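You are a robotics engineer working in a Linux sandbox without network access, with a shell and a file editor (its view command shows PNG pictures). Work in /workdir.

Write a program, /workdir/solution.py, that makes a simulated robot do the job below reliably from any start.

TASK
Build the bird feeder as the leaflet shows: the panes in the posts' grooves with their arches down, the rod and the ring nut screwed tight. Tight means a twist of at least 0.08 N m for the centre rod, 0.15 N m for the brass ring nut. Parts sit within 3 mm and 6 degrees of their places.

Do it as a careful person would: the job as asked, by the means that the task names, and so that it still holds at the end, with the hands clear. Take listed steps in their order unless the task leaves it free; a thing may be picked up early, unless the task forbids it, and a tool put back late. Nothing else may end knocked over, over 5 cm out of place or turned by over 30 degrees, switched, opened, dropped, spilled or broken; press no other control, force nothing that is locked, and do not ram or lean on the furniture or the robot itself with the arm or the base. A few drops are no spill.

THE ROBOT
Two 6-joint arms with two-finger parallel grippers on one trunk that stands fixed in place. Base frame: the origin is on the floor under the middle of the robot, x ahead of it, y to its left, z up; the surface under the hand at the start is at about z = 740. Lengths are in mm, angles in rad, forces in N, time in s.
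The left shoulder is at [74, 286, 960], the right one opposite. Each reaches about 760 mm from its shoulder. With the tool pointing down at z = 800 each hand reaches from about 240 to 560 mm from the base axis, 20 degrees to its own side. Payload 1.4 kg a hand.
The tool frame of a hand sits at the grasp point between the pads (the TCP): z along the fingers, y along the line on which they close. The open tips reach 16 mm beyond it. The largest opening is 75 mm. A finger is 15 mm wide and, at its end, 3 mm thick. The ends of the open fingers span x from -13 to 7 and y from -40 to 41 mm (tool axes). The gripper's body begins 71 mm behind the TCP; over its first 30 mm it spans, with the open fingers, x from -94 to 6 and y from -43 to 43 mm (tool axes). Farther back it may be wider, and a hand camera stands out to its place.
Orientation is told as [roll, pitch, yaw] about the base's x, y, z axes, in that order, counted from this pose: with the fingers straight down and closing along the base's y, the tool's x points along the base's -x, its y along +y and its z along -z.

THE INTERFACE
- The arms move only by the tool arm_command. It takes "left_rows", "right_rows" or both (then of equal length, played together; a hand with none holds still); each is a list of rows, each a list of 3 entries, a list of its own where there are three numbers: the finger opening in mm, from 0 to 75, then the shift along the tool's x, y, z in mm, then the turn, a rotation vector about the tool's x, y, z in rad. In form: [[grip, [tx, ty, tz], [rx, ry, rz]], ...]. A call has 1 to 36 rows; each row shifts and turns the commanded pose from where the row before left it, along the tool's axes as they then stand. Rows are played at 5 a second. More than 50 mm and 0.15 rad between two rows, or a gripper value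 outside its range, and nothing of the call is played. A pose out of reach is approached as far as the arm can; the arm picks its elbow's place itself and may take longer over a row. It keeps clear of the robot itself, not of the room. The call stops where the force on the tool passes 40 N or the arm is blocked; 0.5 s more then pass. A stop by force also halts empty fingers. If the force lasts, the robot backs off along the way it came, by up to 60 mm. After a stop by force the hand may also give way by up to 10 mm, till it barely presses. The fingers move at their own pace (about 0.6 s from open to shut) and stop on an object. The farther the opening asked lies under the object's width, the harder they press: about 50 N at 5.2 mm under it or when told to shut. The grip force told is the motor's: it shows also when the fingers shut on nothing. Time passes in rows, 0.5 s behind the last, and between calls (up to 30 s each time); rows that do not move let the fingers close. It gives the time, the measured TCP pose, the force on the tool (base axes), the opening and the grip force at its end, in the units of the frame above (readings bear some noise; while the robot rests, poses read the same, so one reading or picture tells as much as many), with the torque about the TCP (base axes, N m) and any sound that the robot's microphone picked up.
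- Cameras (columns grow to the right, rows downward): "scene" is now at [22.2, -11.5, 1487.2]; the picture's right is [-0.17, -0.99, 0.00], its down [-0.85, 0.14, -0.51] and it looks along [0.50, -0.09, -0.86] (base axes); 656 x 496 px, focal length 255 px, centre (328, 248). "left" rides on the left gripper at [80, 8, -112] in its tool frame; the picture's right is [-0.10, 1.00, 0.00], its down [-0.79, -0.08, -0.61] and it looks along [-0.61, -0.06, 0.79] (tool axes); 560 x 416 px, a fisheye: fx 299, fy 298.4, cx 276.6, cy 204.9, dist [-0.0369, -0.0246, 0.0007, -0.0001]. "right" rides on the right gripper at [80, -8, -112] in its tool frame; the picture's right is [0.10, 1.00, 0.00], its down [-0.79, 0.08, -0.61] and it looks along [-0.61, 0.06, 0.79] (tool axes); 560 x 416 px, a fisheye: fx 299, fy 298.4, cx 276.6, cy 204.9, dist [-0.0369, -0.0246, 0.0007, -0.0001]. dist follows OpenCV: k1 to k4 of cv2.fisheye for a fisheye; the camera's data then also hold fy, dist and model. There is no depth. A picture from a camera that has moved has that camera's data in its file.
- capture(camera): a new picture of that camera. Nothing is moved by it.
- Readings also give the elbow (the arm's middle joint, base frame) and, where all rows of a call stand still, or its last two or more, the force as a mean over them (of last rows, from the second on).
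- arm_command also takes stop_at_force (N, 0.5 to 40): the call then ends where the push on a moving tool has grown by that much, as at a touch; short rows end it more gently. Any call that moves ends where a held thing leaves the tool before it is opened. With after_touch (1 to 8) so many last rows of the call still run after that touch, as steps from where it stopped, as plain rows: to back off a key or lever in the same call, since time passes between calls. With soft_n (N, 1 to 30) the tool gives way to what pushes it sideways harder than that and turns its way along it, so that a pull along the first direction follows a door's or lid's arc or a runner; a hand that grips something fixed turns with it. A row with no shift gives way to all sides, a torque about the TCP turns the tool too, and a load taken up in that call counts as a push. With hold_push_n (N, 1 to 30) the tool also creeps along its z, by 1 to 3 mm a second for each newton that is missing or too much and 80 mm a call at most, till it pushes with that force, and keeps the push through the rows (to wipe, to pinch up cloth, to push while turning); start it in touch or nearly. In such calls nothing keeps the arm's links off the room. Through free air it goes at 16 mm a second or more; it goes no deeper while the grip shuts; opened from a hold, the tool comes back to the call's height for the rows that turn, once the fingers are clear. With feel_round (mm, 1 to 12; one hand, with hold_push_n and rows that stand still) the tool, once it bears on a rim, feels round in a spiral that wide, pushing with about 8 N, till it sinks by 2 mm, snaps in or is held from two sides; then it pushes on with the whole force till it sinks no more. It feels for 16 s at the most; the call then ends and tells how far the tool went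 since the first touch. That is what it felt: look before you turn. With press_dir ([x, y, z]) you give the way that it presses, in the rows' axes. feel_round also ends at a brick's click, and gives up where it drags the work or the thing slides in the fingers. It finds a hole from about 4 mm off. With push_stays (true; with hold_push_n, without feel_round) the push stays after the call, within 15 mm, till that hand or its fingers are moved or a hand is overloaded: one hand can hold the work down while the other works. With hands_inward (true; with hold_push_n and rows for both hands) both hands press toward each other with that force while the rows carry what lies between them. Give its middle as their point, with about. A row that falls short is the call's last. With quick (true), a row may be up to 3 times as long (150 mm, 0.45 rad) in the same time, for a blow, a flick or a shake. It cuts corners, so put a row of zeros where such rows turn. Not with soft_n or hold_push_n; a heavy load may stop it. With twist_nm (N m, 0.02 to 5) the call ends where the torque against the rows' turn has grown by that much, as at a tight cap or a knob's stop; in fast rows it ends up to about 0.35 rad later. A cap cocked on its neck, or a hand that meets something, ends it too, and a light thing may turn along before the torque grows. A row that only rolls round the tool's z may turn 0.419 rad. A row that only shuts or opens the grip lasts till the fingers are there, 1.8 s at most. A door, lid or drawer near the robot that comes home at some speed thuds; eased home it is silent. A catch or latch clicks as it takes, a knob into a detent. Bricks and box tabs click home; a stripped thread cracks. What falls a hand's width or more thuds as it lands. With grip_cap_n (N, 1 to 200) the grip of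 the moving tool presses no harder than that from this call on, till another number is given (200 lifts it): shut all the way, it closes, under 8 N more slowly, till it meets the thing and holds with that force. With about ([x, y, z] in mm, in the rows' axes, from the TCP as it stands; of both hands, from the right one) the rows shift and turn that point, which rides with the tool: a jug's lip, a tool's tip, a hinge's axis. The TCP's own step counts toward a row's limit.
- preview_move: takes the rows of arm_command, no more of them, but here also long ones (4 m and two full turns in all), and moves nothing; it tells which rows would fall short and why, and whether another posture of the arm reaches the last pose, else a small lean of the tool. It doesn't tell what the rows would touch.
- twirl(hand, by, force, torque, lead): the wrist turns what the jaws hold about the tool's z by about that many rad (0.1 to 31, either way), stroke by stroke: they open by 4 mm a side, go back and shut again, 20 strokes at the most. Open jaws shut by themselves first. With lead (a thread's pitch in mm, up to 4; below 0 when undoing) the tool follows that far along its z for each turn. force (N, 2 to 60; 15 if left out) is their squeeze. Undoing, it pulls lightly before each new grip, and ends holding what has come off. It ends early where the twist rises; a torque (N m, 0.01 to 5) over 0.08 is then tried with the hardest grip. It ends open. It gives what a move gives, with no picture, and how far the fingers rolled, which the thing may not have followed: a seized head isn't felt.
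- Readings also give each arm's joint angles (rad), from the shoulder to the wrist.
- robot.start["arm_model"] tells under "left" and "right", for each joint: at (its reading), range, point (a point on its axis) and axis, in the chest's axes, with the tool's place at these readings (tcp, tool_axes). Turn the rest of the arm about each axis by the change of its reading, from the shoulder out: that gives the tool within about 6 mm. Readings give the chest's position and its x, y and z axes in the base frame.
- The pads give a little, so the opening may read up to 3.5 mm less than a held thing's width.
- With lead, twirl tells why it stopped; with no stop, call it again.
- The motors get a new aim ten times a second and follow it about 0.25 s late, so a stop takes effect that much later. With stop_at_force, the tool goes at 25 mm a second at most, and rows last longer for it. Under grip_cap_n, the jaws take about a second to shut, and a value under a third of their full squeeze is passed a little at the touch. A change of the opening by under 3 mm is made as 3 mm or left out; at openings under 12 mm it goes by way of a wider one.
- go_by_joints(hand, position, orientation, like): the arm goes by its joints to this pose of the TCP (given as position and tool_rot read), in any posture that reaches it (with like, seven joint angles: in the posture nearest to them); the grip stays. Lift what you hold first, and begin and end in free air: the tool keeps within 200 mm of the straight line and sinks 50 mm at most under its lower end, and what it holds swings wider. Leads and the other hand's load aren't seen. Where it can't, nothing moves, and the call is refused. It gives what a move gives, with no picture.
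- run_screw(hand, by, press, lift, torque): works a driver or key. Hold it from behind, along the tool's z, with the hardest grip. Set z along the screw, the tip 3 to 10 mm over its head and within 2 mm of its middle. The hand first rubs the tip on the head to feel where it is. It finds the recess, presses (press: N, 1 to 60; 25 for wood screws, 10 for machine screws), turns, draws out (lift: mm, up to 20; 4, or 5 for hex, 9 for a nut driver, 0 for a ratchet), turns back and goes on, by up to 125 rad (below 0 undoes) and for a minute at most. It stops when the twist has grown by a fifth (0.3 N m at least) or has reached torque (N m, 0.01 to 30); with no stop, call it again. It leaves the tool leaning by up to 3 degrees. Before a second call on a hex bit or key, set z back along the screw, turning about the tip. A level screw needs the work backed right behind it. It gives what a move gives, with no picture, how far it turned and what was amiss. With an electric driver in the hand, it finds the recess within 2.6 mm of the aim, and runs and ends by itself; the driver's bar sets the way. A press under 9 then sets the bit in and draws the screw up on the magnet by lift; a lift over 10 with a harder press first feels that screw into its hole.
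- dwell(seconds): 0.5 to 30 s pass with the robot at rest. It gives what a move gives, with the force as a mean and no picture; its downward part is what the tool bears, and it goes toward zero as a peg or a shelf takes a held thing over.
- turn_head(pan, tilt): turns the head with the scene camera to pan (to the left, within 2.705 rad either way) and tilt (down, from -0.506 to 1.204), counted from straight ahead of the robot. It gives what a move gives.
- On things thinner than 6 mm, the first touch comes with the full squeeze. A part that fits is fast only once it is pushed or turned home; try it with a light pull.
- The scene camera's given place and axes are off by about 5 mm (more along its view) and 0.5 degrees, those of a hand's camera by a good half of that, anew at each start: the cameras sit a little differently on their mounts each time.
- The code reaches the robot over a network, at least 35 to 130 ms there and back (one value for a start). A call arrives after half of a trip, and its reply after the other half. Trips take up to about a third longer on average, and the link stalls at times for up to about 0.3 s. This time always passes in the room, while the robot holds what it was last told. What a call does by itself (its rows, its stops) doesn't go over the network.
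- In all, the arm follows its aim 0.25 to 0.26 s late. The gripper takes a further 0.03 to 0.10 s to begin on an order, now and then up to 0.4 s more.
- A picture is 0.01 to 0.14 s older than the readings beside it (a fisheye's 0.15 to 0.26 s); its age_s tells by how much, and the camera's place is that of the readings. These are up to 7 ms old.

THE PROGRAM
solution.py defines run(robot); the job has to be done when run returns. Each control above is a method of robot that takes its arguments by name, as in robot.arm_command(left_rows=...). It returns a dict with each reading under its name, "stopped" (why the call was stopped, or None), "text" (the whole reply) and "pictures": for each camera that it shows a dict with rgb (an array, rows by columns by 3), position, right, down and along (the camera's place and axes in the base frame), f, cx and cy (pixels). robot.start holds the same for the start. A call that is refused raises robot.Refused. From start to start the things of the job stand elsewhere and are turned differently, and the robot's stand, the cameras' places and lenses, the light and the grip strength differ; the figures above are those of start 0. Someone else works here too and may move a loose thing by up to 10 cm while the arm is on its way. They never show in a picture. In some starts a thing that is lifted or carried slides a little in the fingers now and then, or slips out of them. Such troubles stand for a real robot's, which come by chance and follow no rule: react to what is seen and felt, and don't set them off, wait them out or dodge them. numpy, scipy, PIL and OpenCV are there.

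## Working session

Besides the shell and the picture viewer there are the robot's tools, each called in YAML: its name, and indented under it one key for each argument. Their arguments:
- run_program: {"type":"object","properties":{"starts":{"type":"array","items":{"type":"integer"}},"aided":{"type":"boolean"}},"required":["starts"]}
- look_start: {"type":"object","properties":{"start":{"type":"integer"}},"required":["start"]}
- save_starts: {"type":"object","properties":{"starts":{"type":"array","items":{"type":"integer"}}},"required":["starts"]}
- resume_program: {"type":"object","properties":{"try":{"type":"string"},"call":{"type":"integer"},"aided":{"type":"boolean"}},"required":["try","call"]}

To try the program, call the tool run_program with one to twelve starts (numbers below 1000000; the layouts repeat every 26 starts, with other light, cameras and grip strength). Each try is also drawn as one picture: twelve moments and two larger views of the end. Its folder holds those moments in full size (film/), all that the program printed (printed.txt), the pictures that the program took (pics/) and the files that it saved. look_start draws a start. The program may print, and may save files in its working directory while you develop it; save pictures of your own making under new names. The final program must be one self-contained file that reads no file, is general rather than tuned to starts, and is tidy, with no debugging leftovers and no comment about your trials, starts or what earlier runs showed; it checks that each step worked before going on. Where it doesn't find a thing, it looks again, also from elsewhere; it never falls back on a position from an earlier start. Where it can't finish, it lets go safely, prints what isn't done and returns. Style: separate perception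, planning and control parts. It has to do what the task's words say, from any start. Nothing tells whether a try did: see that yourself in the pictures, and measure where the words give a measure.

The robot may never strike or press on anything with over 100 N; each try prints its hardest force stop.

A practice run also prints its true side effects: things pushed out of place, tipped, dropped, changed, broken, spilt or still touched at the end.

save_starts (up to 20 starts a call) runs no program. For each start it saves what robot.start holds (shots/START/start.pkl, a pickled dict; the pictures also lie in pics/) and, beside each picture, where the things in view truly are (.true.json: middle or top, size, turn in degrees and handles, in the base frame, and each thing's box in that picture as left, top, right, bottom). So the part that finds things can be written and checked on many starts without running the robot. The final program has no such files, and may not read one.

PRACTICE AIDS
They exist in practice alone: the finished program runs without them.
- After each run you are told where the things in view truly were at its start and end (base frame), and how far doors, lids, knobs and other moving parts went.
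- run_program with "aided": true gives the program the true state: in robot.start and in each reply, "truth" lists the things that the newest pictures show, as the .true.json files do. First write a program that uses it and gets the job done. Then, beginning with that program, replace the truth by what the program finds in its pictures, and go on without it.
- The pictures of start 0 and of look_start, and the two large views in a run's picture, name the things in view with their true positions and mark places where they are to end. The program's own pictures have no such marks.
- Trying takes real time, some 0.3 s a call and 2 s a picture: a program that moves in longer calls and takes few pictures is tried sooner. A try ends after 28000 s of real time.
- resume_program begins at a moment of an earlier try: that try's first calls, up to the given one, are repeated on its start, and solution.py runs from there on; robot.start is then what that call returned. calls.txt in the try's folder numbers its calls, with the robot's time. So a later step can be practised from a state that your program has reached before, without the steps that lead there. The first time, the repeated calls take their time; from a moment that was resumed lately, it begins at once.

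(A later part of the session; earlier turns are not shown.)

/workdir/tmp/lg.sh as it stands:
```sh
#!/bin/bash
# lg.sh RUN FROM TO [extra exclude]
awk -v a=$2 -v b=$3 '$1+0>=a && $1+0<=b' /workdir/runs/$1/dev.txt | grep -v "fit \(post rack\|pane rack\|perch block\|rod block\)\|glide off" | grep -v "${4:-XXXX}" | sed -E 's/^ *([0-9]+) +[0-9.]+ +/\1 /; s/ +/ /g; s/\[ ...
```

run_program:
  starts: [0,1,2,3,4,5,6,14]

```text
start 0: the program ran to its end; ended at 1596 s after 700 calls; force stops 0; side effects: none; picture: runs/028_start0/film.png
truly, at the start (base frame, mm): feeder base middle [517.0, 55.0, 759.0], turned -100.0 degrees; seed cone middle [285.0, -484.0, 759.0], turned 143.0 degrees; grooved post middle [416.0, -266.0, 806.0], turned 90.0 degrees; feeder pane middle [414.0, -364.0, 793.0], turned -90.0 degrees; green perch middle [686.0, -289.0, 745.0], turned 102.0 degrees; grooved post middle [462.0, -266.0, 806.0], turned 90.0 degrees; feeder pane middle [454.0, -364.0, 793.0], turned -90.0 degrees; green perch middle [231.0, -294.0, 745.0], turned 18.0 degrees; grooved post middle [508.0, -266.0, 806.0], turned 90.0 degrees; feeder pane middle [494.0, -364.0, 793.0], turned -90.0 degrees; green perch middle [690.0, -180.0, 745.0], turned 140.0 degrees; grooved post middle [554.0, -266.0, 806.0], turned 90.0 degrees; feeder pane middle [534.0, -364.0, 793.0], turned -90.0 degrees; green perch middle [294.0, -57.0, 745.0], turned -169.0 degrees; top frame middle [324.0, 230.0, 746.0], turned 100.0 degrees; blue water cup middle [692.0, 36.0, 757.0], turned -84.0 degrees
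truly, at the end (base frame, mm): feeder base middle [339.0, 31.0, 759.0], turned -90.0 degrees; seed cone middle [338.0, 31.0, 784.0], turned -143.0 degrees; grooved post middle [384.0, -13.0, 815.0], turned 90.0 degrees; feeder pane middle [293.0, 32.0, 814.0], turned 90.0 degrees; green perch middle [686.0, -289.0, 745.0], turned 102.0 degrees; grooved post middle [294.0, 76.0, 815.0], turned -90.0 degrees; feeder pane middle [340.0, -13.0, 814.0], turned 0.0 degrees; green perch middle [278.0, 424.0, 745.0], turned 55.0 degrees; grooved post middle [294.0, -14.0, 815.0], turned 0.0 degrees; feeder pane middle [328.0, -264.0, 741.0], turned -67.0 degrees; green perch middle [690.0, -180.0, 745.0], turned 140.0 degrees; grooved post middle [384.0, 76.0, 815.0], turned 180.0 degrees; feeder pane middle [534.0, -364.0, 793.0], turned -90.0 degrees; green perch middle [217.0, 273.0, 745.0], turned -24.0 degrees; top frame middle [348.0, 295.0, 746.0], turned 98.0 degrees; blue water cup middle [339.0, 112.0, 770.0], turned -146.0 degrees
Trying again: injected drop
Trying again: injected drop
Trying again: injected drop
Trying again: the pane can't be raked
Trying again: the pane can't be raked
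Trying again: the pane is out of reach
<run_path>.Trouble: the fingers shut to 0 mm on the pane ['2 x pane']
calls 700 sim 1596 wait 1893 cpu 163

start 1: the program ran to its end; ended at 1040 s after 435 calls; force stops 0; side effects: none; picture: runs/028_start1/film.png
truly, at the start (base frame, mm): feeder base middle [413.0, 183.0, 759.0], turned 0.0 degrees; seed cone middle [665.0, -224.0, 759.0], turned -14.0 degrees; grooved post middle [416.0, -166.0, 806.0], turned 90.0 degrees; feeder pane middle [414.0, -264.0, 793.0], turned -90.0 degrees; green perch middle [305.0, -29.0, 745.0], turned -133.0 degrees; grooved post middle [462.0, -166.0, 806.0], turned 90.0 degrees; feeder pane middle [454.0, -264.0, 793.0], turned -90.0 degrees; green perch middle [671.0, -7.0, 745.0], turned 70.0 degrees; grooved post middle [508.0, -166.0, 806.0], turned 90.0 degrees; feeder pane middle [494.0, -264.0, 793.0], turned -90.0 degrees; green perch middle [657.0, 110.0, 745.0], turned -16.0 degrees; grooved post middle [554.0, -166.0, 806.0], turned 90.0 degrees; feeder pane middle [534.0, -264.0, 793.0], turned -90.0 degrees; green perch middle [344.0, -161.0, 745.0], turned 71.0 degrees; top frame middle [354.0, 378.0, 746.0], turned 70.0 degrees; blue water cup middle [676.0, 174.0, 757.0], turned -79.0 degrees
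truly, at the end (base frame, mm): feeder base middle [332.0, 99.0, 759.0], turned -1.0 degrees; seed cone middle [332.0, 100.0, 784.0], turned 34.0 degrees; grooved post middle [391.0, 142.0, 815.0], turned 179.0 degrees; feeder pane middle [414.0, -264.0, 793.0], turned -90.0 degrees; green perch middle [284.0, -93.0, 745.0], turned -123.0 degrees; grooved post middle [286.0, 55.0, 815.0], turned -1.0 degrees; feeder pane middle [454.0, -264.0, 793.0], turned -90.0 degrees; green perch middle [671.0, -7.0, 745.0], turned 70.0 degrees; grooved post middle [332.0, 142.0, 773.0], turned 76.0 degrees; feeder pane middle [494.0, -264.0, 793.0], turned -90.0 degrees; green perch middle [657.0, 110.0, 745.0], turned -16.0 degrees; grooved post middle [554.0, -166.0, 806.0], turned 90.0 degrees; feeder pane middle [534.0, -264.0, 793.0], turned -90.0 degrees; green perch middle [344.0, -161.0, 745.0], turned 71.0 degrees; top frame middle [354.0, 378.0, 746.0], turned 70.0 degrees; blue water cup middle [414.0, 97.0, 770.0], turned 154.0 degrees
Trying again: injected drop
Trying again: the post is out of reach
Trying again: the post is out of reach
Trying again: the post is out of reach
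<run_path>.Trouble: the post is out of reach ['2 x post']
calls 435 sim 1040 wait 1235 cpu 153

start 2: the program ran to its end; ended at 990 s after 399 calls; force stops 0; side effects: none; picture: runs/028_start2/film.png
truly, at the start (base frame, mm): feeder base middle [487.0, 2.0, 759.0], turned -91.0 degrees; seed cone middle [320.0, -343.0, 759.0], turned -18.0 degrees; grooved post middle [416.0, -316.0, 806.0], turned 90.0 degrees; feeder pane middle [414.0, -414.0, 793.0], turned -90.0 degrees; green perch middle [616.0, -105.0, 745.0], turned 73.0 degrees; grooved post middle [462.0, -316.0, 806.0], turned 90.0 degrees; feeder pane middle [454.0, -414.0, 793.0], turned -90.0 degrees; green perch middle [238.0, -95.0, 745.0], turned 102.0 degrees; grooved post middle [508.0, -316.0, 806.0], turned 90.0 degrees; feeder pane middle [494.0, -414.0, 793.0], turned -90.0 degrees; green perch middle [688.0, -294.0, 745.0], turned -94.0 degrees; grooved post middle [554.0, -316.0, 806.0], turned 90.0 degrees; feeder pane middle [534.0, -414.0, 793.0], turned -90.0 degrees; green perch middle [338.0, -56.0, 745.0], turned -82.0 degrees; top frame middle [382.0, 213.0, 746.0], turned -77.0 degrees; blue water cup middle [545.0, 277.0, 757.0], turned 27.0 degrees
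truly, at the end (base frame, mm): feeder base middle [337.0, 1.0, 759.0], turned -90.0 degrees; seed cone middle [336.0, 2.0, 784.0], turned 14.0 degrees; grooved post middle [292.0, 46.0, 815.0], turned -91.0 degrees; feeder pane middle [414.0, -414.0, 793.0], turned -90.0 degrees; green perch middle [616.0, -105.0, 745.0], turned 73.0 degrees; grooved post middle [201.0, -54.0, 748.0], turned -171.0 degrees; feeder pane middle [454.0, -414.0, 793.0], turned -90.0 degrees; green perch middle [288.0, -203.0, 745.0], turned -20.0 degrees; grooved post middle [508.0, -316.0, 806.0], turned 90.0 degrees; feeder pane middle [494.0, -414.0, 793.0], turned -90.0 degrees; green perch middle [688.0, -294.0, 745.0], turned -94.0 degrees; grooved post middle [554.0, -316.0, 806.0], turned 90.0 degrees; feeder pane middle [534.0, -414.0, 793.0], turned -90.0 degrees; green perch middle [251.0, -301.0, 745.0], turned -121.0 degrees; top frame middle [417.0, 232.0, 746.0], turned -5.0 degrees; blue water cup middle [337.0, -80.0, 770.0], turned -66.0 degrees
Trying again: the cup wasn't seen in front of the fingers
Trying again: injected drop
Trying again: injected drop
Trying again: injected drop
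Trying again: the post is out of reach
Trying again: the post is out of reach
<run_path>.Trouble: the post is out of reach ['3 x post']
calls 399 sim 990 wait 1102 cpu 102

start 3: the program ran to its end; ended at 1093 s after 461 calls; force stops 0; side effects: none; picture: runs/028_start3/film.png
truly, at the start (base frame, mm): feeder base middle [515.0, -60.0, 759.0], turned 9.0 degrees; seed cone middle [713.0, -344.0, 759.0], turned -32.0 degrees; grooved post middle [416.0, -366.0, 806.0], turned 90.0 degrees; feeder pane middle [414.0, -464.0, 793.0], turned -90.0 degrees; green perch middle [742.0, -83.0, 745.0], turned -70.0 degrees; grooved post middle [462.0, -366.0, 806.0], turned 90.0 degrees; feeder pane middle [454.0, -464.0, 793.0], turned -90.0 degrees; green perch middle [277.0, -530.0, 745.0], turned 161.0 degrees; grooved post middle [508.0, -366.0, 806.0], turned 90.0 degrees; feeder pane middle [494.0, -464.0, 793.0], turned -90.0 degrees; green perch middle [723.0, -208.0, 745.0], turned 167.0 degrees; grooved post middle [554.0, -366.0, 806.0], turned 90.0 degrees; feeder pane middle [534.0, -464.0, 793.0], turned -90.0 degrees; green perch middle [227.0, -237.0, 745.0], turned 178.0 degrees; top frame middle [362.0, 142.0, 746.0], turned -74.0 degrees; blue water cup middle [306.0, 28.0, 757.0], turned -57.0 degrees
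truly, at the end (base frame, mm): feeder base middle [334.0, 0.0, 759.0], turned 0.0 degrees; seed cone middle [334.0, 0.0, 784.0], turned 121.0 degrees; grooved post middle [289.0, -45.0, 815.0], turned 1.0 degrees; feeder pane middle [414.0, -464.0, 793.0], turned -90.0 degrees; green perch middle [742.0, -83.0, 745.0], turned -70.0 degrees; grooved post middle [289.0, 45.0, 815.0], turned -90.0 degrees; feeder pane middle [454.0, -464.0, 793.0], turned -90.0 degrees; green perch middle [277.0, -530.0, 745.0], turned 161.0 degrees; grooved post middle [378.0, -45.0, 815.0], turned 90.0 degrees; feeder pane middle [494.0, -464.0, 793.0], turned -90.0 degrees; green perch middle [723.0, -208.0, 745.0], turned 167.0 degrees; grooved post middle [364.0, 25.0, 773.0], turned 37.0 degrees; feeder pane middle [534.0, -464.0, 793.0], turned -90.0 degrees; green perch middle [227.0, -237.0, 745.0], turned 178.0 degrees; top frame middle [262.0, 216.0, 746.0], turned -171.0 degrees; blue water cup middle [251.0, 0.0, 770.0], turned 2.0 degrees
Trying again: injected drop
Trying again: injected drop
Trying again: the post is out of reach
Trying again: the post is out of reach
Trying again: the post is out of reach
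<run_path>.Trouble: the post is out of reach ['1 x post']
calls 461 sim 1093 wait 1270 cpu 152

start 4: the program ran to its end; ended at 1477 s after 682 calls; force stops 0; side effects: none; picture: runs/028_start4/film.png
truly, at the start (base frame, mm): feeder base middle [490.0, -56.0, 759.0], turned -90.0 degrees; seed cone middle [732.0, -456.0, 759.0], turned 72.0 degrees; grooved post middle [416.0, -366.0, 806.0], turned 90.0 degrees; feeder pane middle [414.0, -464.0, 793.0], turned -90.0 degrees; green perch middle [243.0, -334.0, 745.0], turned 130.0 degrees; grooved post middle [462.0, -366.0, 806.0], turned 90.0 degrees; feeder pane middle [454.0, -464.0, 793.0], turned -90.0 degrees; green perch middle [747.0, -164.0, 745.0], turned 95.0 degrees; grooved post middle [508.0, -366.0, 806.0], turned 90.0 degrees; feeder pane middle [494.0, -464.0, 793.0], turned -90.0 degrees; green perch middle [678.0, -127.0, 745.0], turned -41.0 degrees; grooved post middle [554.0, -366.0, 806.0], turned 90.0 degrees; feeder pane middle [534.0, -464.0, 793.0], turned -90.0 degrees; green perch middle [333.0, -150.0, 745.0], turned -60.0 degrees; top frame middle [388.0, 156.0, 746.0], turned -79.0 degrees; blue water cup middle [608.0, 212.0, 757.0], turned -39.0 degrees
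truly, at the end (base frame, mm): feeder base middle [341.0, -4.0, 759.0], turned -89.0 degrees; seed cone middle [341.0, -4.0, 784.0], turned -138.0 degrees; grooved post middle [423.0, -56.0, 789.0], turned 85.0 degrees; feeder pane middle [409.0, -10.0, 784.0], turned -95.0 degrees; green perch middle [243.0, -334.0, 745.0], turned 130.0 degrees; grooved post middle [295.0, 40.0, 815.0], turned -89.0 degrees; feeder pane middle [208.0, -73.0, 741.0], turned -3.0 degrees; green perch middle [747.0, -164.0, 745.0], turned 95.0 degrees; grooved post middle [547.0, 115.0, 748.0], turned 15.0 degrees; feeder pane middle [494.0, -464.0, 793.0], turned -90.0 degrees; green perch middle [678.0, -127.0, 745.0], turned -41.0 degrees; grooved post middle [422.0, 37.0, 789.0], turned -179.0 degrees; feeder pane middle [534.0, -464.0, 793.0], turned -90.0 degrees; green perch middle [311.0, -214.0, 745.0], turned -27.0 degrees; top frame middle [255.0, 265.0, 746.0], turned 11.0 degrees; blue water cup middle [341.0, 77.0, 770.0], turned -134.0 degrees
Trying again: injected drop
Trying again: the fingers shut to 0 mm on the pane
Trying again: injected drop
A post has been knocked out of its place.
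A post has been knocked out of its place.
A pane has been knocked out of its place.
Trying again: the post doesn't come onto its line
Trying again: the post doesn't come onto its line
Trying again: the post doesn't come onto its line
<run_path>.Trouble: the post doesn't come onto its line ['2 x post']
calls 682 sim 1477 wait 2055 cpu 137

start 5: the program ran to its end; ended at 1978 s after 954 calls; force stops 0; side effects: none; picture: runs/028_start5/film.png
truly, at the start (base frame, mm): feeder base middle [506.0, 40.0, 759.0], turned -90.0 degrees; seed cone middle [590.0, -469.0, 759.0], turned 40.0 degrees; grooved post middle [416.0, -266.0, 806.0], turned 90.0 degrees; feeder pane middle [414.0, -364.0, 793.0], turned -90.0 degrees; green perch middle [679.0, 44.0, 745.0], turned -109.0 degrees; grooved post middle [462.0, -266.0, 806.0], turned 90.0 degrees; feeder pane middle [454.0, -364.0, 793.0], turned -90.0 degrees; green perch middle [292.0, -356.0, 745.0], turned -36.0 degrees; grooved post middle [508.0, -266.0, 806.0], turned 90.0 degrees; feeder pane middle [494.0, -364.0, 793.0], turned -90.0 degrees; green perch middle [687.0, -278.0, 745.0], turned -50.0 degrees; grooved post middle [554.0, -266.0, 806.0], turned 90.0 degrees; feeder pane middle [534.0, -364.0, 793.0], turned -90.0 degrees; green perch middle [277.0, -140.0, 745.0], turned 4.0 degrees; top frame middle [327.0, 256.0, 746.0], turned -28.0 degrees; blue water cup middle [476.0, 295.0, 757.0], turned 99.0 degrees
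truly, at the end (base frame, mm): feeder base middle [340.0, 26.0, 759.0], turned -89.0 degrees; seed cone middle [340.0, 26.0, 784.0], turned 163.0 degrees; grooved post middle [294.0, -21.0, 815.0], turned 91.0 degrees; feeder pane middle [294.0, 24.0, 814.0], turned 90.0 degrees; green perch middle [339.0, 140.0, 789.0], turned -179.0 degrees; feeder pane middle [339.0, -21.0, 814.0], turned 0.0 degrees; grooved post middle [294.0, 69.0, 815.0], turned -89.0 degrees; feeder pane middle [384.0, 24.0, 815.0], turned 90.0 degrees; green perch middle [257.0, 25.0, 786.0], turned 90.0 degrees; grooved post middle [384.0, 69.0, 815.0], turned 180.0 degrees; feeder pane middle [338.0, 70.0, 814.0], turned 0.0 degrees; green perch middle [340.0, -86.0, 786.0], turned 1.0 degrees; top frame middle [338.0, 22.0, 872.0], turned -90.0 degrees; blue water cup middle [339.0, 108.0, 770.0], turned 47.0 degrees; blue water cup middle [341.0, -55.0, 770.0], turned -69.0 degrees; feeder roof middle [409.0, 139.0, 839.0], turned 175.0 degrees
Trying again: injected drop
Trying again: injected drop
Trying again: injected drop
Trying again: the pane sticks on its way down
Trying again: injected drop
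Trying again: injected drop
A perch has been knocked out of its place.
Trying again: the perch is out of reach
Trying again: the perch is out of reach
Trying again: the perch is out of reach
<run_path>.Trouble: the perch is out of reach ['1 x perch']
calls 954 sim 1978 wait 2515 cpu 230

start 6: the program ran to its end; ended at 1424 s after 620 calls; force stops 0; side effects: none; picture: runs/028_start6/film.png
truly, at the start (base frame, mm): feeder base middle [493.0, 31.0, 759.0], turned 154.0 degrees; seed cone middle [626.0, -489.0, 759.0], turned 82.0 degrees; grooved post middle [416.0, -266.0, 806.0], turned 90.0 degrees; feeder pane middle [414.0, -364.0, 793.0], turned -90.0 degrees; green perch middle [722.0, -244.0, 745.0], turned 14.0 degrees; grooved post middle [462.0, -266.0, 806.0], turned 90.0 degrees; feeder pane middle [454.0, -364.0, 793.0], turned -90.0 degrees; green perch middle [290.0, -347.0, 745.0], turned -143.0 degrees; grooved post middle [508.0, -266.0, 806.0], turned 90.0 degrees; feeder pane middle [494.0, -364.0, 793.0], turned -90.0 degrees; green perch middle [229.0, -143.0, 745.0], turned 143.0 degrees; grooved post middle [554.0, -266.0, 806.0], turned 90.0 degrees; feeder pane middle [534.0, -364.0, 793.0], turned -90.0 degrees; green perch middle [724.0, -169.0, 745.0], turned -125.0 degrees; top frame middle [252.0, 158.0, 746.0], turned -23.0 degrees; blue water cup middle [437.0, 302.0, 757.0], turned -110.0 degrees
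truly, at the end (base frame, mm): feeder base middle [325.0, -2.0, 759.0], turned 179.0 degrees; seed cone middle [325.0, -2.0, 784.0], turned 172.0 degrees; grooved post middle [369.0, -48.0, 815.0], turned 87.0 degrees; feeder pane middle [352.0, -136.0, 762.0], turned 74.0 degrees; green perch middle [722.0, -244.0, 745.0], turned 14.0 degrees; grooved post middle [279.0, -46.0, 815.0], turned 89.0 degrees; feeder pane middle [454.0, -364.0, 793.0], turned -90.0 degrees; green perch middle [290.0, -348.0, 745.0], turned -143.0 degrees; grooved post middle [370.0, 42.0, 815.0], turned 179.0 degrees; feeder pane middle [494.0, -364.0, 793.0], turned -90.0 degrees; green perch middle [274.0, -164.0, 745.0], turned 173.0 degrees; grooved post middle [281.0, 44.0, 815.0], turned -89.0 degrees; feeder pane middle [534.0, -364.0, 793.0], turned -90.0 degrees; green perch middle [724.0, -169.0, 745.0], turned -125.0 degrees; top frame middle [279.0, 230.0, 746.0], turned -1.0 degrees; blue water cup middle [243.0, 0.0, 770.0], turned -54.0 degrees
Trying again: injected drop
Trying again: injected drop
Trying again: injected drop
Trying again: injected drop
Trying again: the fingers shut to 0 mm on the pane
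Trying again: the fingers shut to 0 mm on the pane
Trying again: the fingers shut to 0 mm on the pane
<run_path>.Trouble: the fingers shut to 0 mm on the pane ['4 x pane']
calls 620 sim 1424 wait 1613 cpu 160

start 14: the program ran to its end; ended at 2139 s after 1003 calls; force stops 0; side effects: none; picture: runs/028_start14/film.png
truly, at the start (base frame, mm): feeder base middle [502.0, 91.0, 759.0], turned -91.0 degrees; seed cone middle [351.0, -448.0, 759.0], turned -67.0 degrees; grooved post middle [416.0, -216.0, 806.0], turned 90.0 degrees; feeder pane middle [414.0, -314.0, 793.0], turned -90.0 degrees; green perch middle [737.0, -221.0, 745.0], turned -76.0 degrees; grooved post middle [462.0, -216.0, 806.0], turned 90.0 degrees; feeder pane middle [454.0, -314.0, 793.0], turned -90.0 degrees; green perch middle [683.0, -365.0, 745.0], turned 99.0 degrees; grooved post middle [508.0, -216.0, 806.0], turned 90.0 degrees; feeder pane middle [494.0, -314.0, 793.0], turned -90.0 degrees; green perch middle [563.0, -110.0, 762.0], turned -68.0 degrees; grooved post middle [554.0, -216.0, 806.0], turned 90.0 degrees; feeder pane middle [534.0, -314.0, 793.0], turned -90.0 degrees; green perch middle [219.0, -343.0, 745.0], turned 135.0 degrees; top frame middle [276.0, 286.0, 746.0], turned 119.0 degrees; blue water cup middle [315.0, 99.0, 757.0], turned 122.0 degrees
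truly, at the end (base frame, mm): feeder base middle [338.0, 80.0, 759.0], turned -90.0 degrees; seed cone middle [338.0, 81.0, 784.0], turned 118.0 degrees; grooved post middle [383.0, 36.0, 815.0], turned 91.0 degrees; feeder pane middle [293.0, 79.0, 814.0], turned 91.0 degrees; green perch middle [737.0, -221.0, 745.0], turned -76.0 degrees; grooved post middle [382.0, 125.0, 815.0], turned 180.0 degrees; feeder pane middle [338.0, 36.0, 814.0], turned 1.0 degrees; green perch middle [337.0, -217.0, 745.0], turned -86.0 degrees; grooved post middle [293.0, 35.0, 815.0], turned 3.0 degrees; feeder pane middle [382.0, 81.0, 814.0], turned 91.0 degrees; green perch middle [562.0, -111.0, 762.0], turned -68.0 degrees; grooved post middle [292.0, 125.0, 815.0], turned -1.0 degrees; feeder pane middle [542.0, -445.0, 741.0], turned -159.0 degrees; green perch middle [312.0, -349.0, 745.0], turned -158.0 degrees; top frame middle [281.0, 331.0, 746.0], turned 167.0 degrees; blue water cup middle [338.0, -1.0, 770.0], turned -8.0 degrees
Trying again: injected drop
Trying again: the cup sticks on its way down
Trying again: injected drop
Trying again: the cup wasn't seen in front of the fingers
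Trying again: the right arm stopped: out of reach
Trying again: injected drop
Trying again: injected drop
Trying again: out of the right arm's reach
Trying again: the right arm stopped: out of reach
Trying again: injected drop
Trying again: the fingers shut to 9 mm on the perch
Trying again: the fingers shut to 0 mm on the perch
Trying again: the pane is out of reach
<run_path>.Trouble: the pane is out of reach ['1 x pane']
calls 1003 sim 2139 wait 2721 cpu 228
```

```bash
cd /workdir/runs; for s in 0 4 5 6 14; do echo "== $s"; grep -v " fit\|glide off" 028_start$s/dev.txt | awk '/DROP pane/{p=1} /CHECKPOINT/{if(p)print; p=0} p' | grep "DROP\|LIKELY\|take\|grip (0\|TROUBLE\|hand_over\|rake\|CHECK" | sed -E 's/^ *([0-9]+) +[0-9.]+ +/\1 /; s/ +/ /g; s/\[ /[/g; s/\.( |\])/\1/g; s/ F .*//' | cut -c1-120 | head -32; done
```

```text
== 0
504 DROP pane [425 -90 829]
504 TROUBLE injected drop
508 LIKELY pane 2 shots share 0.50 merit 44 lead 49 [335 -278 742] [0.02 -1 0.01]
514 LIKELY pane 5 shots share 0.65 merit 206 lead 111 [335 -278 742] [-0 1 0.01]
532 LIKELY pane 2 shots share 0.51 merit 43 lead 53 [335 -278 742] [0.02 1 0.01]
538 LIKELY pane 5 shots share 0.52 merit 106 lead 150 [335 -278 742] [-0.01 -1 0.01]
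540 take left[37 16 -2]z[-0.12 -0.79 0.6 ] perch
547 grip (0,200.00) left tcp[260 -273.3 759.4] gap9.2
550 rake left pane
550 TROUBLE the pane can't be raked
559 LIKELY pane 2 shots share 0.78 merit 159 lead 73 [335 -278 741] [0 1 0.01]
565 LIKELY pane 5 shots share 0.71 merit 284 lead 152 [336 -278 742] [0.01 -1 0.01]
565 take left[35 14 4]z[0 -0.99 -0.16] perch
571 grip (0,200.00) left tcp[261.3 -166.5 757.1] gap8.8
573 rake left pane
585 take left[5 14 20]z[-0.16 -0.99 0 ] perch
590 grip (0,200.00) left tcp[454.7 261.9 758.8] gap10.5
592 rake left pane
592 TROUBLE the pane can't be raked
601 LIKELY pane 2 shots share 0.70 merit 122 lead 70 [333 -273 742] [-0.02 1 -0.01]
607 LIKELY pane 5 shots share 0.74 merit 323 lead 153 [333 -273 742] [-0 1 -0]
607 take left[8 14 20]z[-0.46 -0.89 0 ] perch
613 grip (0,200.00) left tcp[478.8 322.3 758.2] gap10.9
615 rake left pane
630 take left[8 14 20]z[-0.46 -0.89 0 ] perch
635 grip (0,200.00) left tcp[228.2 532.1 759.6] gap10.9
637 rake left pane
650 take left[9 15 22]z[-0.46 -0.88 -0.13] perch
655 grip (0,200.00) left tcp[227.8 235.4 759 ] gap10.9
657 rake left pane
671 take left[8 14 20]z[-0.46 -0.89 0 ] perch
676 grip (0,200.00) left tcp[250.5 584.6 759.5] gap10.9
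== 4
395 DROP pane [396 -136 824]
395 TROUBLE injected drop
399 LIKELY pane 2 shots share 0.50 merit 57 lead 49 [331 -187 749] [-0.15 -0.99 0.02]
405 LIKELY pane 5 shots share 0.57 merit 172 lead 152 [331 -187 748] [-0.15 -0.99 0.02]
419 take right[-28 -17 3]z[0 0.96 -0.3 ] pane
424 grip (0,200.00) right tcp[366.5 -226.4 768 ] gap0.0
426 TROUBLE the fingers shut to 0 mm on the pane
428 take right[-28 -17 3]z[0 0.96 -0.3 ] pane
433 grip (0,200.00) right tcp[365.2 -231 765.8] gap22.1
435 hand_over right [0.26 0.39 1.66 0.94 1.42 -0.04] left[-0 0 99]z[-0.78 0 -0.62]
441 grip (0,200.00) left tcp[296.6 -191.1 908.1] gap2.2
474 CHECKPOINT pane
483 DROP pane [290 -147 799]
483 TROUBLE injected drop
487 LIKELY pane 2 shots share 0.85 merit 133 lead 102 [206 -74 744] [-0.01 -1 -0.01]
493 LIKELY pane 5 shots share 0.81 merit 284 lead 167 [206 -74 743] [0 -1 -0.01]
511 LIKELY post 2 shots share 0.74 merit 105 lead 2 [330 -55 775] [-0.8 -0.6 -0.01]
517 LIKELY post 5 shots share 0.72 merit 233 lead 3 [331 -55 773] [-1 0.03 -0 ]
523 LIKELY post 8 shots share 0.71 merit 355 lead 4 [331 -55 773] [0.03 -1 0.01]
528 LIKELY post 2 shots share 0.55 merit 25 lead 3 [399 40 815] [-0.22 0.04 0.97]
534 LIKELY post 5 shots share 0.86 merit 281 lead 23 [399 41 816] [-0.01 0.27 -0.96]
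539 LIKELY pane 2 shots share 0.40 merit -1 lead 7 [387 -7 814] [0 -0.05 1 ]
545 LIKELY pane 5 shots share 0.68 merit 164 lead 193 [399 -3 813] [0.01 -0.29 0.96]
545 take left[0 -12 82]z[0 1 0] post
552 grip (0,200.00) left tcp[303.2 -68.4 785.5] gap14.9
554 hand_over left [-0.06 0.21 2.11 -0.4 1.05 1.6 ] right[0 3 13]z[0 -0.3 0.96]
561 grip (0,200.00) right tcp[525.4 136.6 1049.5] gap15.4
564 hand_over right [0.82 0.41 1.94 -0.72 0.9 0.7 ] left[-3 0 87]z[0.56 0 -0.83]
571 grip (0,200.00) left tcp[316.7 237.4 1008.3] gap15.4
574 hand_over left [0.13 0.45 2.07 -0.65 0.57 1.17] right[0 2 13]z[0 0.3 0.96]
581 grip (0,200.00) right tcp[466.2 11.9 972.1] gap15.4
584 hand_over right [0.36 -0.39 2.54 -0.16 0.66 -0.68] left[2 0 86]z[-0 0 -1]
== 5
== 6
545 DROP pane [375 -140 804]
545 TROUBLE injected drop
549 LIKELY pane 2 shots share 0.83 merit 176 lead 72 [350 -136 762] [0.36 -0.92 0.15]
555 LIKELY pane 5 shots share 0.86 merit 428 lead 206 [350 -136 762] [-0.36 0.92 0.14]
569 take right[-28 17 3]z[-0 -0.96 -0.3 ] pane
574 grip (0,200.00) right tcp[403.6 -127.1 782.6] gap0.0
576 TROUBLE the fingers shut to 0 mm on the pane
578 take right[-28 17 6]z[-0 -0.9 -0.43] pane
583 grip (0,200.00) right tcp[399.9 -127.9 782.1] gap0.0
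585 TROUBLE the fingers shut to 0 mm on the pane
589 LIKELY pane 2 shots share 0.82 merit 171 lead 80 [350 -137 762] [0.35 -0.93 0.14]
595 LIKELY pane 5 shots share 0.83 merit 403 lead 199 [349 -137 762] [0.36 -0.92 0.14]
595 take right[28 -17 6]z[0 0.9 -0.43] pane
600 grip (0,200.00) right tcp[398.8 -127.7 781.9] gap0.0
602 TROUBLE the fingers shut to 0 mm on the pane
606 LIKELY pane 2 shots share 0.81 merit 166 lead 70 [349 -137 762] [0.34 -0.93 0.14]
612 LIKELY pane 5 shots share 0.85 merit 413 lead 189 [349 -137 762] [0.35 -0.93 0.14]
612 take right[28 -17 6]z[0 0.9 -0.43] pane
617 grip (0,200.00) right tcp[400 -127.6 782 ] gap0.0
619 TROUBLE the fingers shut to 0 mm on the pane
 arm = world.holder(thing) or self.take(thing, wanted)
 File "solution.py", line 3137, in take
 self.hands.take(hold, thing)
 File "solution.py", line 3443, in take
 _take(self,hold,thing); rng=DROP['rng']; DROP['left']=None
 File "solution.py", line 2701, in take
619 CHECKPOINT failed
== 14
694 DROP pane [500 -250 813]
694 TROUBLE injected drop
698 LIKELY pane 2 shots share 0.68 merit -3 lead 6 [551 -432 769] [0 -0.99 -0.11]
704 LIKELY pane 5 shots share 0.84 merit 303 lead 132 [561 -452 742] [-0.01 1 -0.01]
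706 take right[-9 15 22]z[0.46 -0.88 -0.13] perch
711 grip (0,200.00) right tcp[231.3 -339.9 759.2] gap10.9
713 rake right pane
727 take right[-35 14 -4]z[0 -0.7 0.72] perch
732 grip (0,200.00) right tcp[674.4 -404.2 757.1] gap8.8
735 rake right pane
747 take right[35 15 -2]z[0 -0.8 0.6] perch
752 grip (0,200.00) right tcp[554.8 33.8 758.3] gap8.6
755 rake right pane
768 take right[-37 15 0]z[0.14 -0.94 -0.31] perch
773 grip (0,200.00) right tcp[268.4 -425.1 759.1] gap9.1
775 TROUBLE the fingers shut to 9 mm on the perch
777 take right[-35 14 -4]z[0 -0.89 0.46] perch
782 grip (0,200.00) right tcp[271.2 -423.5 762.6] gap0.0
784 TROUBLE the fingers shut to 0 mm on the perch
788 LIKELY perch 2 shots share 0.72 merit 124 lead 28 [298 -446 749] [-0.01 0.96 -0.28]
794 LIKELY perch 5 shots share 0.75 merit 285 lead 620 [298 -445 747] [0.03 -1 -0.06]
794 take right[-35 -14 -3]z[0 0.95 0.31] perch
799 grip (0,200.00) right tcp[333.7 -445.6 759.2] gap9.0
801 rake right pane
813 take right[-35 -13 2]z[0 1 0] perch
818 grip (0,200.00) right tcp[329.6 -129 757.7] gap9.0
820 rake right pane
832 take right[-35 -14 -4]z[0 0.89 0.46] perch
837 grip (0,200.00) right tcp[350.5 -200.9 756.8] gap8.8
839 rake right pane
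855 LIKELY perch 2 shots share 0.74 merit 123 lead 50 [318 -243 746] [0 -1 0.04]
861 LIKELY perch 5 shots share 0.71 merit 261 lead 125 [318 -243 745] [0.02 -1 -0 ]
```

```bash
cd /workdir/tmp; ./lg.sh 028_start6 569 576; ./lg.sh 028_start4 419 435 | grep -v "fit base\|fit post"; python3 - <<'EOF'
import cv2,numpy as np
a=cv2.imread('/workdir/runs/028_start6/dv/lost0555.jpg')[:363,:1089]
import glob
fs=[f for f in sorted(glob.glob('/workdir/runs/028_start6/dv/057*.jpg'))]; print(fs)
b=cv2.imread(fs[0]); b=cv2.resize(b,None,fx=363*1.6/b.shape[0],fy=363*1.6/b.shape[0])[::-1,::-1]
c=np.zeros((b.shape[0],1089-b.shape[1],3),np.uint8)
cv2.imwrite('o.png',np.vstack([a,np.hstack([b,c])]))
EOF
cat ../src/c_robot.py
```

```text
569 fit base R n100 sh0.87/0.85 su1 d[-0.2 -0.1 0.2][-2 1 -1]
569 fit post R n35 sh0.66/0.62 su2 d[0.3 -0 -0 ][-0 0 8]
569 fit post R n31 sh0.81/0.83 su1 d[-0.1 0.1 -0.4][-0 -1 -1]
569 fit post R n134 sh0.74/0.71 su3 d[0.3 -0.3 -0.2][1 1 -0]
569 fit post R n105 sh0.86/0.75 su6 d[-0.4 -0.4 -0.7][1 -1 3]
569 fit cup R n28 sh0.62/0.71 su5 d[-0 -0.4 -0.5][-2 4 -0]
569 install pane
569 bring pane ([-45 0 25])
569 take right[-28 17 3]z[-0 -0.96 -0.3 ] pane
569 close_on right[-28 17 3]z[-0 -0.96 -0.3 ] pane
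571 fit base R n88 sh0.91/0.91 su3 d[-0.7 0.8 -0 ][-1 -0 -2]
571 fit pane R n93 sh0.82/0.83 su0 d[0 -0.1 -0 ][3 -2 -1]
574 grip (0,200.00) right tcp[403.6 -127.1 782.6] gap0.0 F 41.0 M 0.01 0.02 spring 0.08
574 let_go right 24.00
575 grip (32.00) right tcp[403.3 -127.7 781.5] gap31.8 F 0.0 M 0.02 0.02 spring 0.01
576 TROUBLE the fingers shut to 0 mm on the pane
576 install pane
576 bring pane ([-45 0 25])
576 find pane right
419 fit cup R n68 sh0.55/0.58 su1 d[0.3 -0.2 -0 ][-1 1 0]
419 fit cup R n20 sh0.46/0.54 su2 d[0.2 -0.4 -0.1][-0 -1 1]
419 install pane
419 bring pane ([-0 -45 25])
419 take right[-28 -17 3]z[0 0.96 -0.3 ] pane
419 close_on right[-28 -17 3]z[0 0.96 -0.3 ] pane
421 fit pane R n102 sh0.67/0.68 su0 d[0.6 0.5 -0.6][9 -7 -6]
424 grip (0,200.00) right tcp[366.5 -226.4 768 ] gap0.0 F 45.6 M -0.01 -0.04 spring 0.02
424 let_go right 24.00
425 grip (32.00) right tcp[366.1 -226.1 767.4] gap31.9 F 0.0 M -0.04 0.02 spring -0.0
426 TROUBLE the fingers shut to 0 mm on the pane
426 install pane
426 bring pane ([-0 -45 25])
426 find pane right
428 fit pane R n113 sh0.64/0.67 su16 d[-6.4 0.2 -3.2][10 113 4]
428 fit pane R n100 sh0.63/0.66 su29 d[-1.1 -2.3 1.2][-36 53 152]
428 take right[-28 -17 3]z[0 0.96 -0.3 ] pane
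428 close_on right[-28 -17 3]z[0 0.96 -0.3 ] pane
430 fit pane R n98 sh0.48/0.45 su15 d[0.1 -0.9 -0.5][-5 10 28]
433 grip (0,200.00) right tcp[365.2 -231 765.8] gap22.1 F 60.1 M -0.03 -0.05 spring 0.0
435 fit pane R n92 sh0.69/0.71 su13 d[0.5 -3.1 2.3][50 -52 -39]
435 fit pane R n92 sh0.69/0.71 su13 d[0.5 -3.1 2.3][50 -52 -39]
435 hand_over right [0.26 0.39 1.66 0.94 1.42 -0.04] left[-0 0 99]z[-0.78 0 -0.62]
['/workdir/runs/028_start6/dv/0571.jpg', '/workdir/runs/028_start6/dv/0578.jpg']


FINGERTIP = ((-4.5, 0, 16), (7, 0, 16))


def finger_shape(side):
    """A finger, with its pad in the plane y = 0."""
    s = Shape("dark")
    sections = [(16, -4.5, 2.5), (-14.5, -29, 6.7), (-51.6, -58, 22.2), (-62, -90, 22.5)]
    for grain, pair in zip((4, 8, 12), zip(sections, sections[1:])):
        s.grain = grain
        s.solid([(x, side * y, z) for z, back, thick in pair for x in (back, 7) for y in (0, thick)])
    outer = [(7, side * 1.6, 14), (7, side * 6.7, -14.5), (7, side * 22.2, -51.6)]
    inner = [(-4.5, 0, 16), (-26.4, side * 0.4, -10), (-40, side * 0.7, -30)]
    for a, b in zip(outer, outer[1:]):
        s.line(a, b, X, side * Y + 0.2 * Z, SKIN, 3)
    for a, b in zip(inner, inner[1:]):
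        s.line(a, b, -side * Y, Z - X, SKIN, 3)
    return s.done()


def gripper_shape():
    s = Shape("dark", 11)
    s.box((-94, -43, -98), (7, 43, -62))
    s.grain = 18
    s.cone(shift(-44, 0, 0), -200, 30, -98, 30, None)
    return s.done()


def camera_shape(side):
    """A hand camera's case and bracket, in the tool's frame."""
    s = Shape("dark", 10)
    case = pose((82, side * 8, -114.5), rot(Y * -0.66))
    s.solid(carry(case, list(itertools.product((-12, 12), (-12, 12), (-22, 0)))))
    s.solid([(x, y + dy, z + dz) for x, y, z in ((-16, 0, -124), (85, side * 8, -124))
             for dy in (-6, 6) for dz in (-6, 6)])
    return s.done()


def limb_shape(*rods):
    """A link of an arm, made of round rods, each given by its two ends and its radius."""
    s = Shape("dark", 26)
    for a, b, radius in rods:
        s.cone(pose(a, rotation_onto(Z, vec(*b) - a)), 0, radius, norm(vec(*b) - a), radius, None)
    return s.done()


def plate_shape():
    """The plate that the arms stand on, with their feet."""
    s = Shape("dark")
    s.box((-200, -440, 787), (172, 440, 860))
    for side in (-1, 1):
        s.cone(shift(60, side * 300, 0), 857, 50, 900, 50, None)
    return s.done()
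```

View /workdir/tmp/o.png

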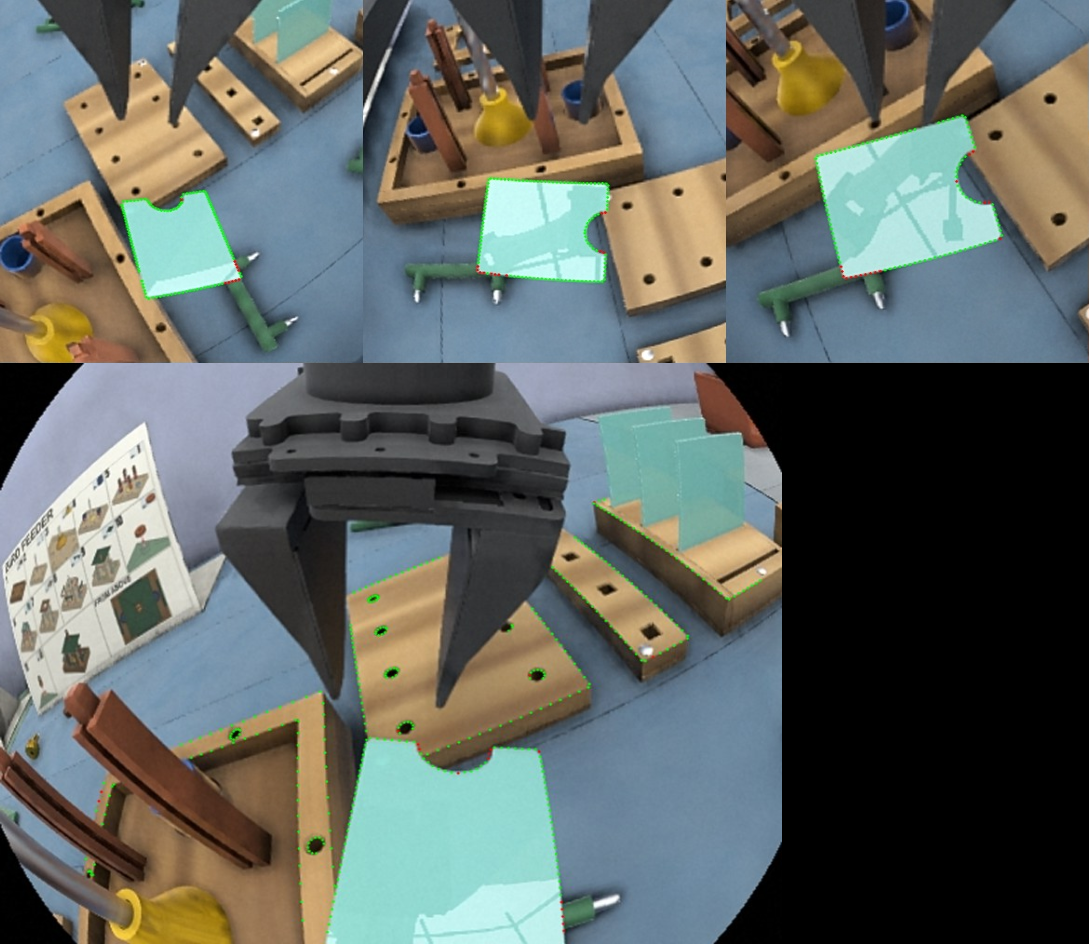

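```bash
cd /workdir/tmp; python3 - <<'EOF'
import cv2,numpy as np,glob
rows=[]
for s in (1,2,3,0,14):
    fs=sorted(glob.glob(f'/workdir/runs/028_start{s}/dv/lost*.jpg'))
    f={0:'/workdir/runs/028_start0/dv/lost0514.jpg',14:'/workdir/runs/028_start14/dv/lost0704.jpg'}.get(s,fs[-1])
    rows.append(cv2.resize(cv2.imread(f)[:363,:1452],None,fx=.75,fy=.75,interpolation=cv2.INTER_AREA))
cv2.imwrite('o.png',np.vstack(rows))
EOF
for s in 1 2 3; do echo == $s; grep -v " fit\|glide off" ../runs/028_start$s/dev.txt | tac | awk '{print} /DROP/{exit}' | tac | grep "DROP\|LIKELY\|take\|grip (0\|TROUBLE\|hand_over\|rake\|CHECK\|review" | grep -v File | sed -E 's/^ *([0-9]+) +[0-9.]+ +/\1 /; s/ +/ /g; s/\[ /[/g; s/\.( |\])/\1/g; s/ F .*//' | cut -c1-120 | head -9; done
```

```text
== 1
339 DROP post [279 144 820]
339 TROUBLE injected drop
344 LIKELY post 2 shots share 0.84 merit 152 lead 2 [326 146 773] [-0.05 1 0 ]
350 LIKELY post 5 shots share 0.87 merit 375 lead 9 [326 145 773] [1 -0.02 -0 ]
356 LIKELY post 8 shots share 0.87 merit 604 lead 19 [326 145 773] [1 -0.02 -0 ]
356 review
374 LIKELY post 2 shots share 0.78 merit 137 lead 4 [326 145 773] [1 -0.01 -0 ]
380 LIKELY post 5 shots share 0.84 merit 376 lead 18 [326 145 773] [1 -0.02 -0 ]
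386 LIKELY post 8 shots share 0.85 merit 585 lead 23 [326 145 773] [1 -0.02 -0 ]
== 2
368 DROP post [296 -42 823]
368 TROUBLE injected drop
372 LIKELY post 2 shots share 0.77 merit 103 lead 1 [203 -54 750] [-0.96 0.27 0.02]
378 LIKELY post 5 shots share 0.85 merit 318 lead 1 [203 -55 750] [-0.13 -0.99 0 ]
384 LIKELY post 8 shots share 0.86 merit 498 lead 8 [203 -55 750] [-0.11 -0.99 0 ]
384 review
398 TROUBLE the post is out of reach
398 TROUBLE the post is out of reach
398 TROUBLE the post is out of reach
== 3
377 DROP post [372 37 821]
377 TROUBLE injected drop
382 LIKELY post 2 shots share 0.76 merit 100 lead 0 [356 27 775] [-0.99 -0.17 0 ]
388 LIKELY post 5 shots share 0.79 merit 266 lead 16 [357 27 773] [-1 -0.02 -0 ]
394 LIKELY post 8 shots share 0.79 merit 412 lead 3 [358 27 773] [-1 -0.01 -0 ]
394 review
412 LIKELY post 2 shots share 0.77 merit 113 lead 0 [357 26 773] [-1 0.04 -0.01]
418 LIKELY post 5 shots share 0.82 merit 282 lead 4 [357 27 773] [-1 -0.02 -0 ]
424 LIKELY post 8 shots share 0.81 merit 446 lead 7 [357 27 773] [-1 -0.03 -0 ]
```

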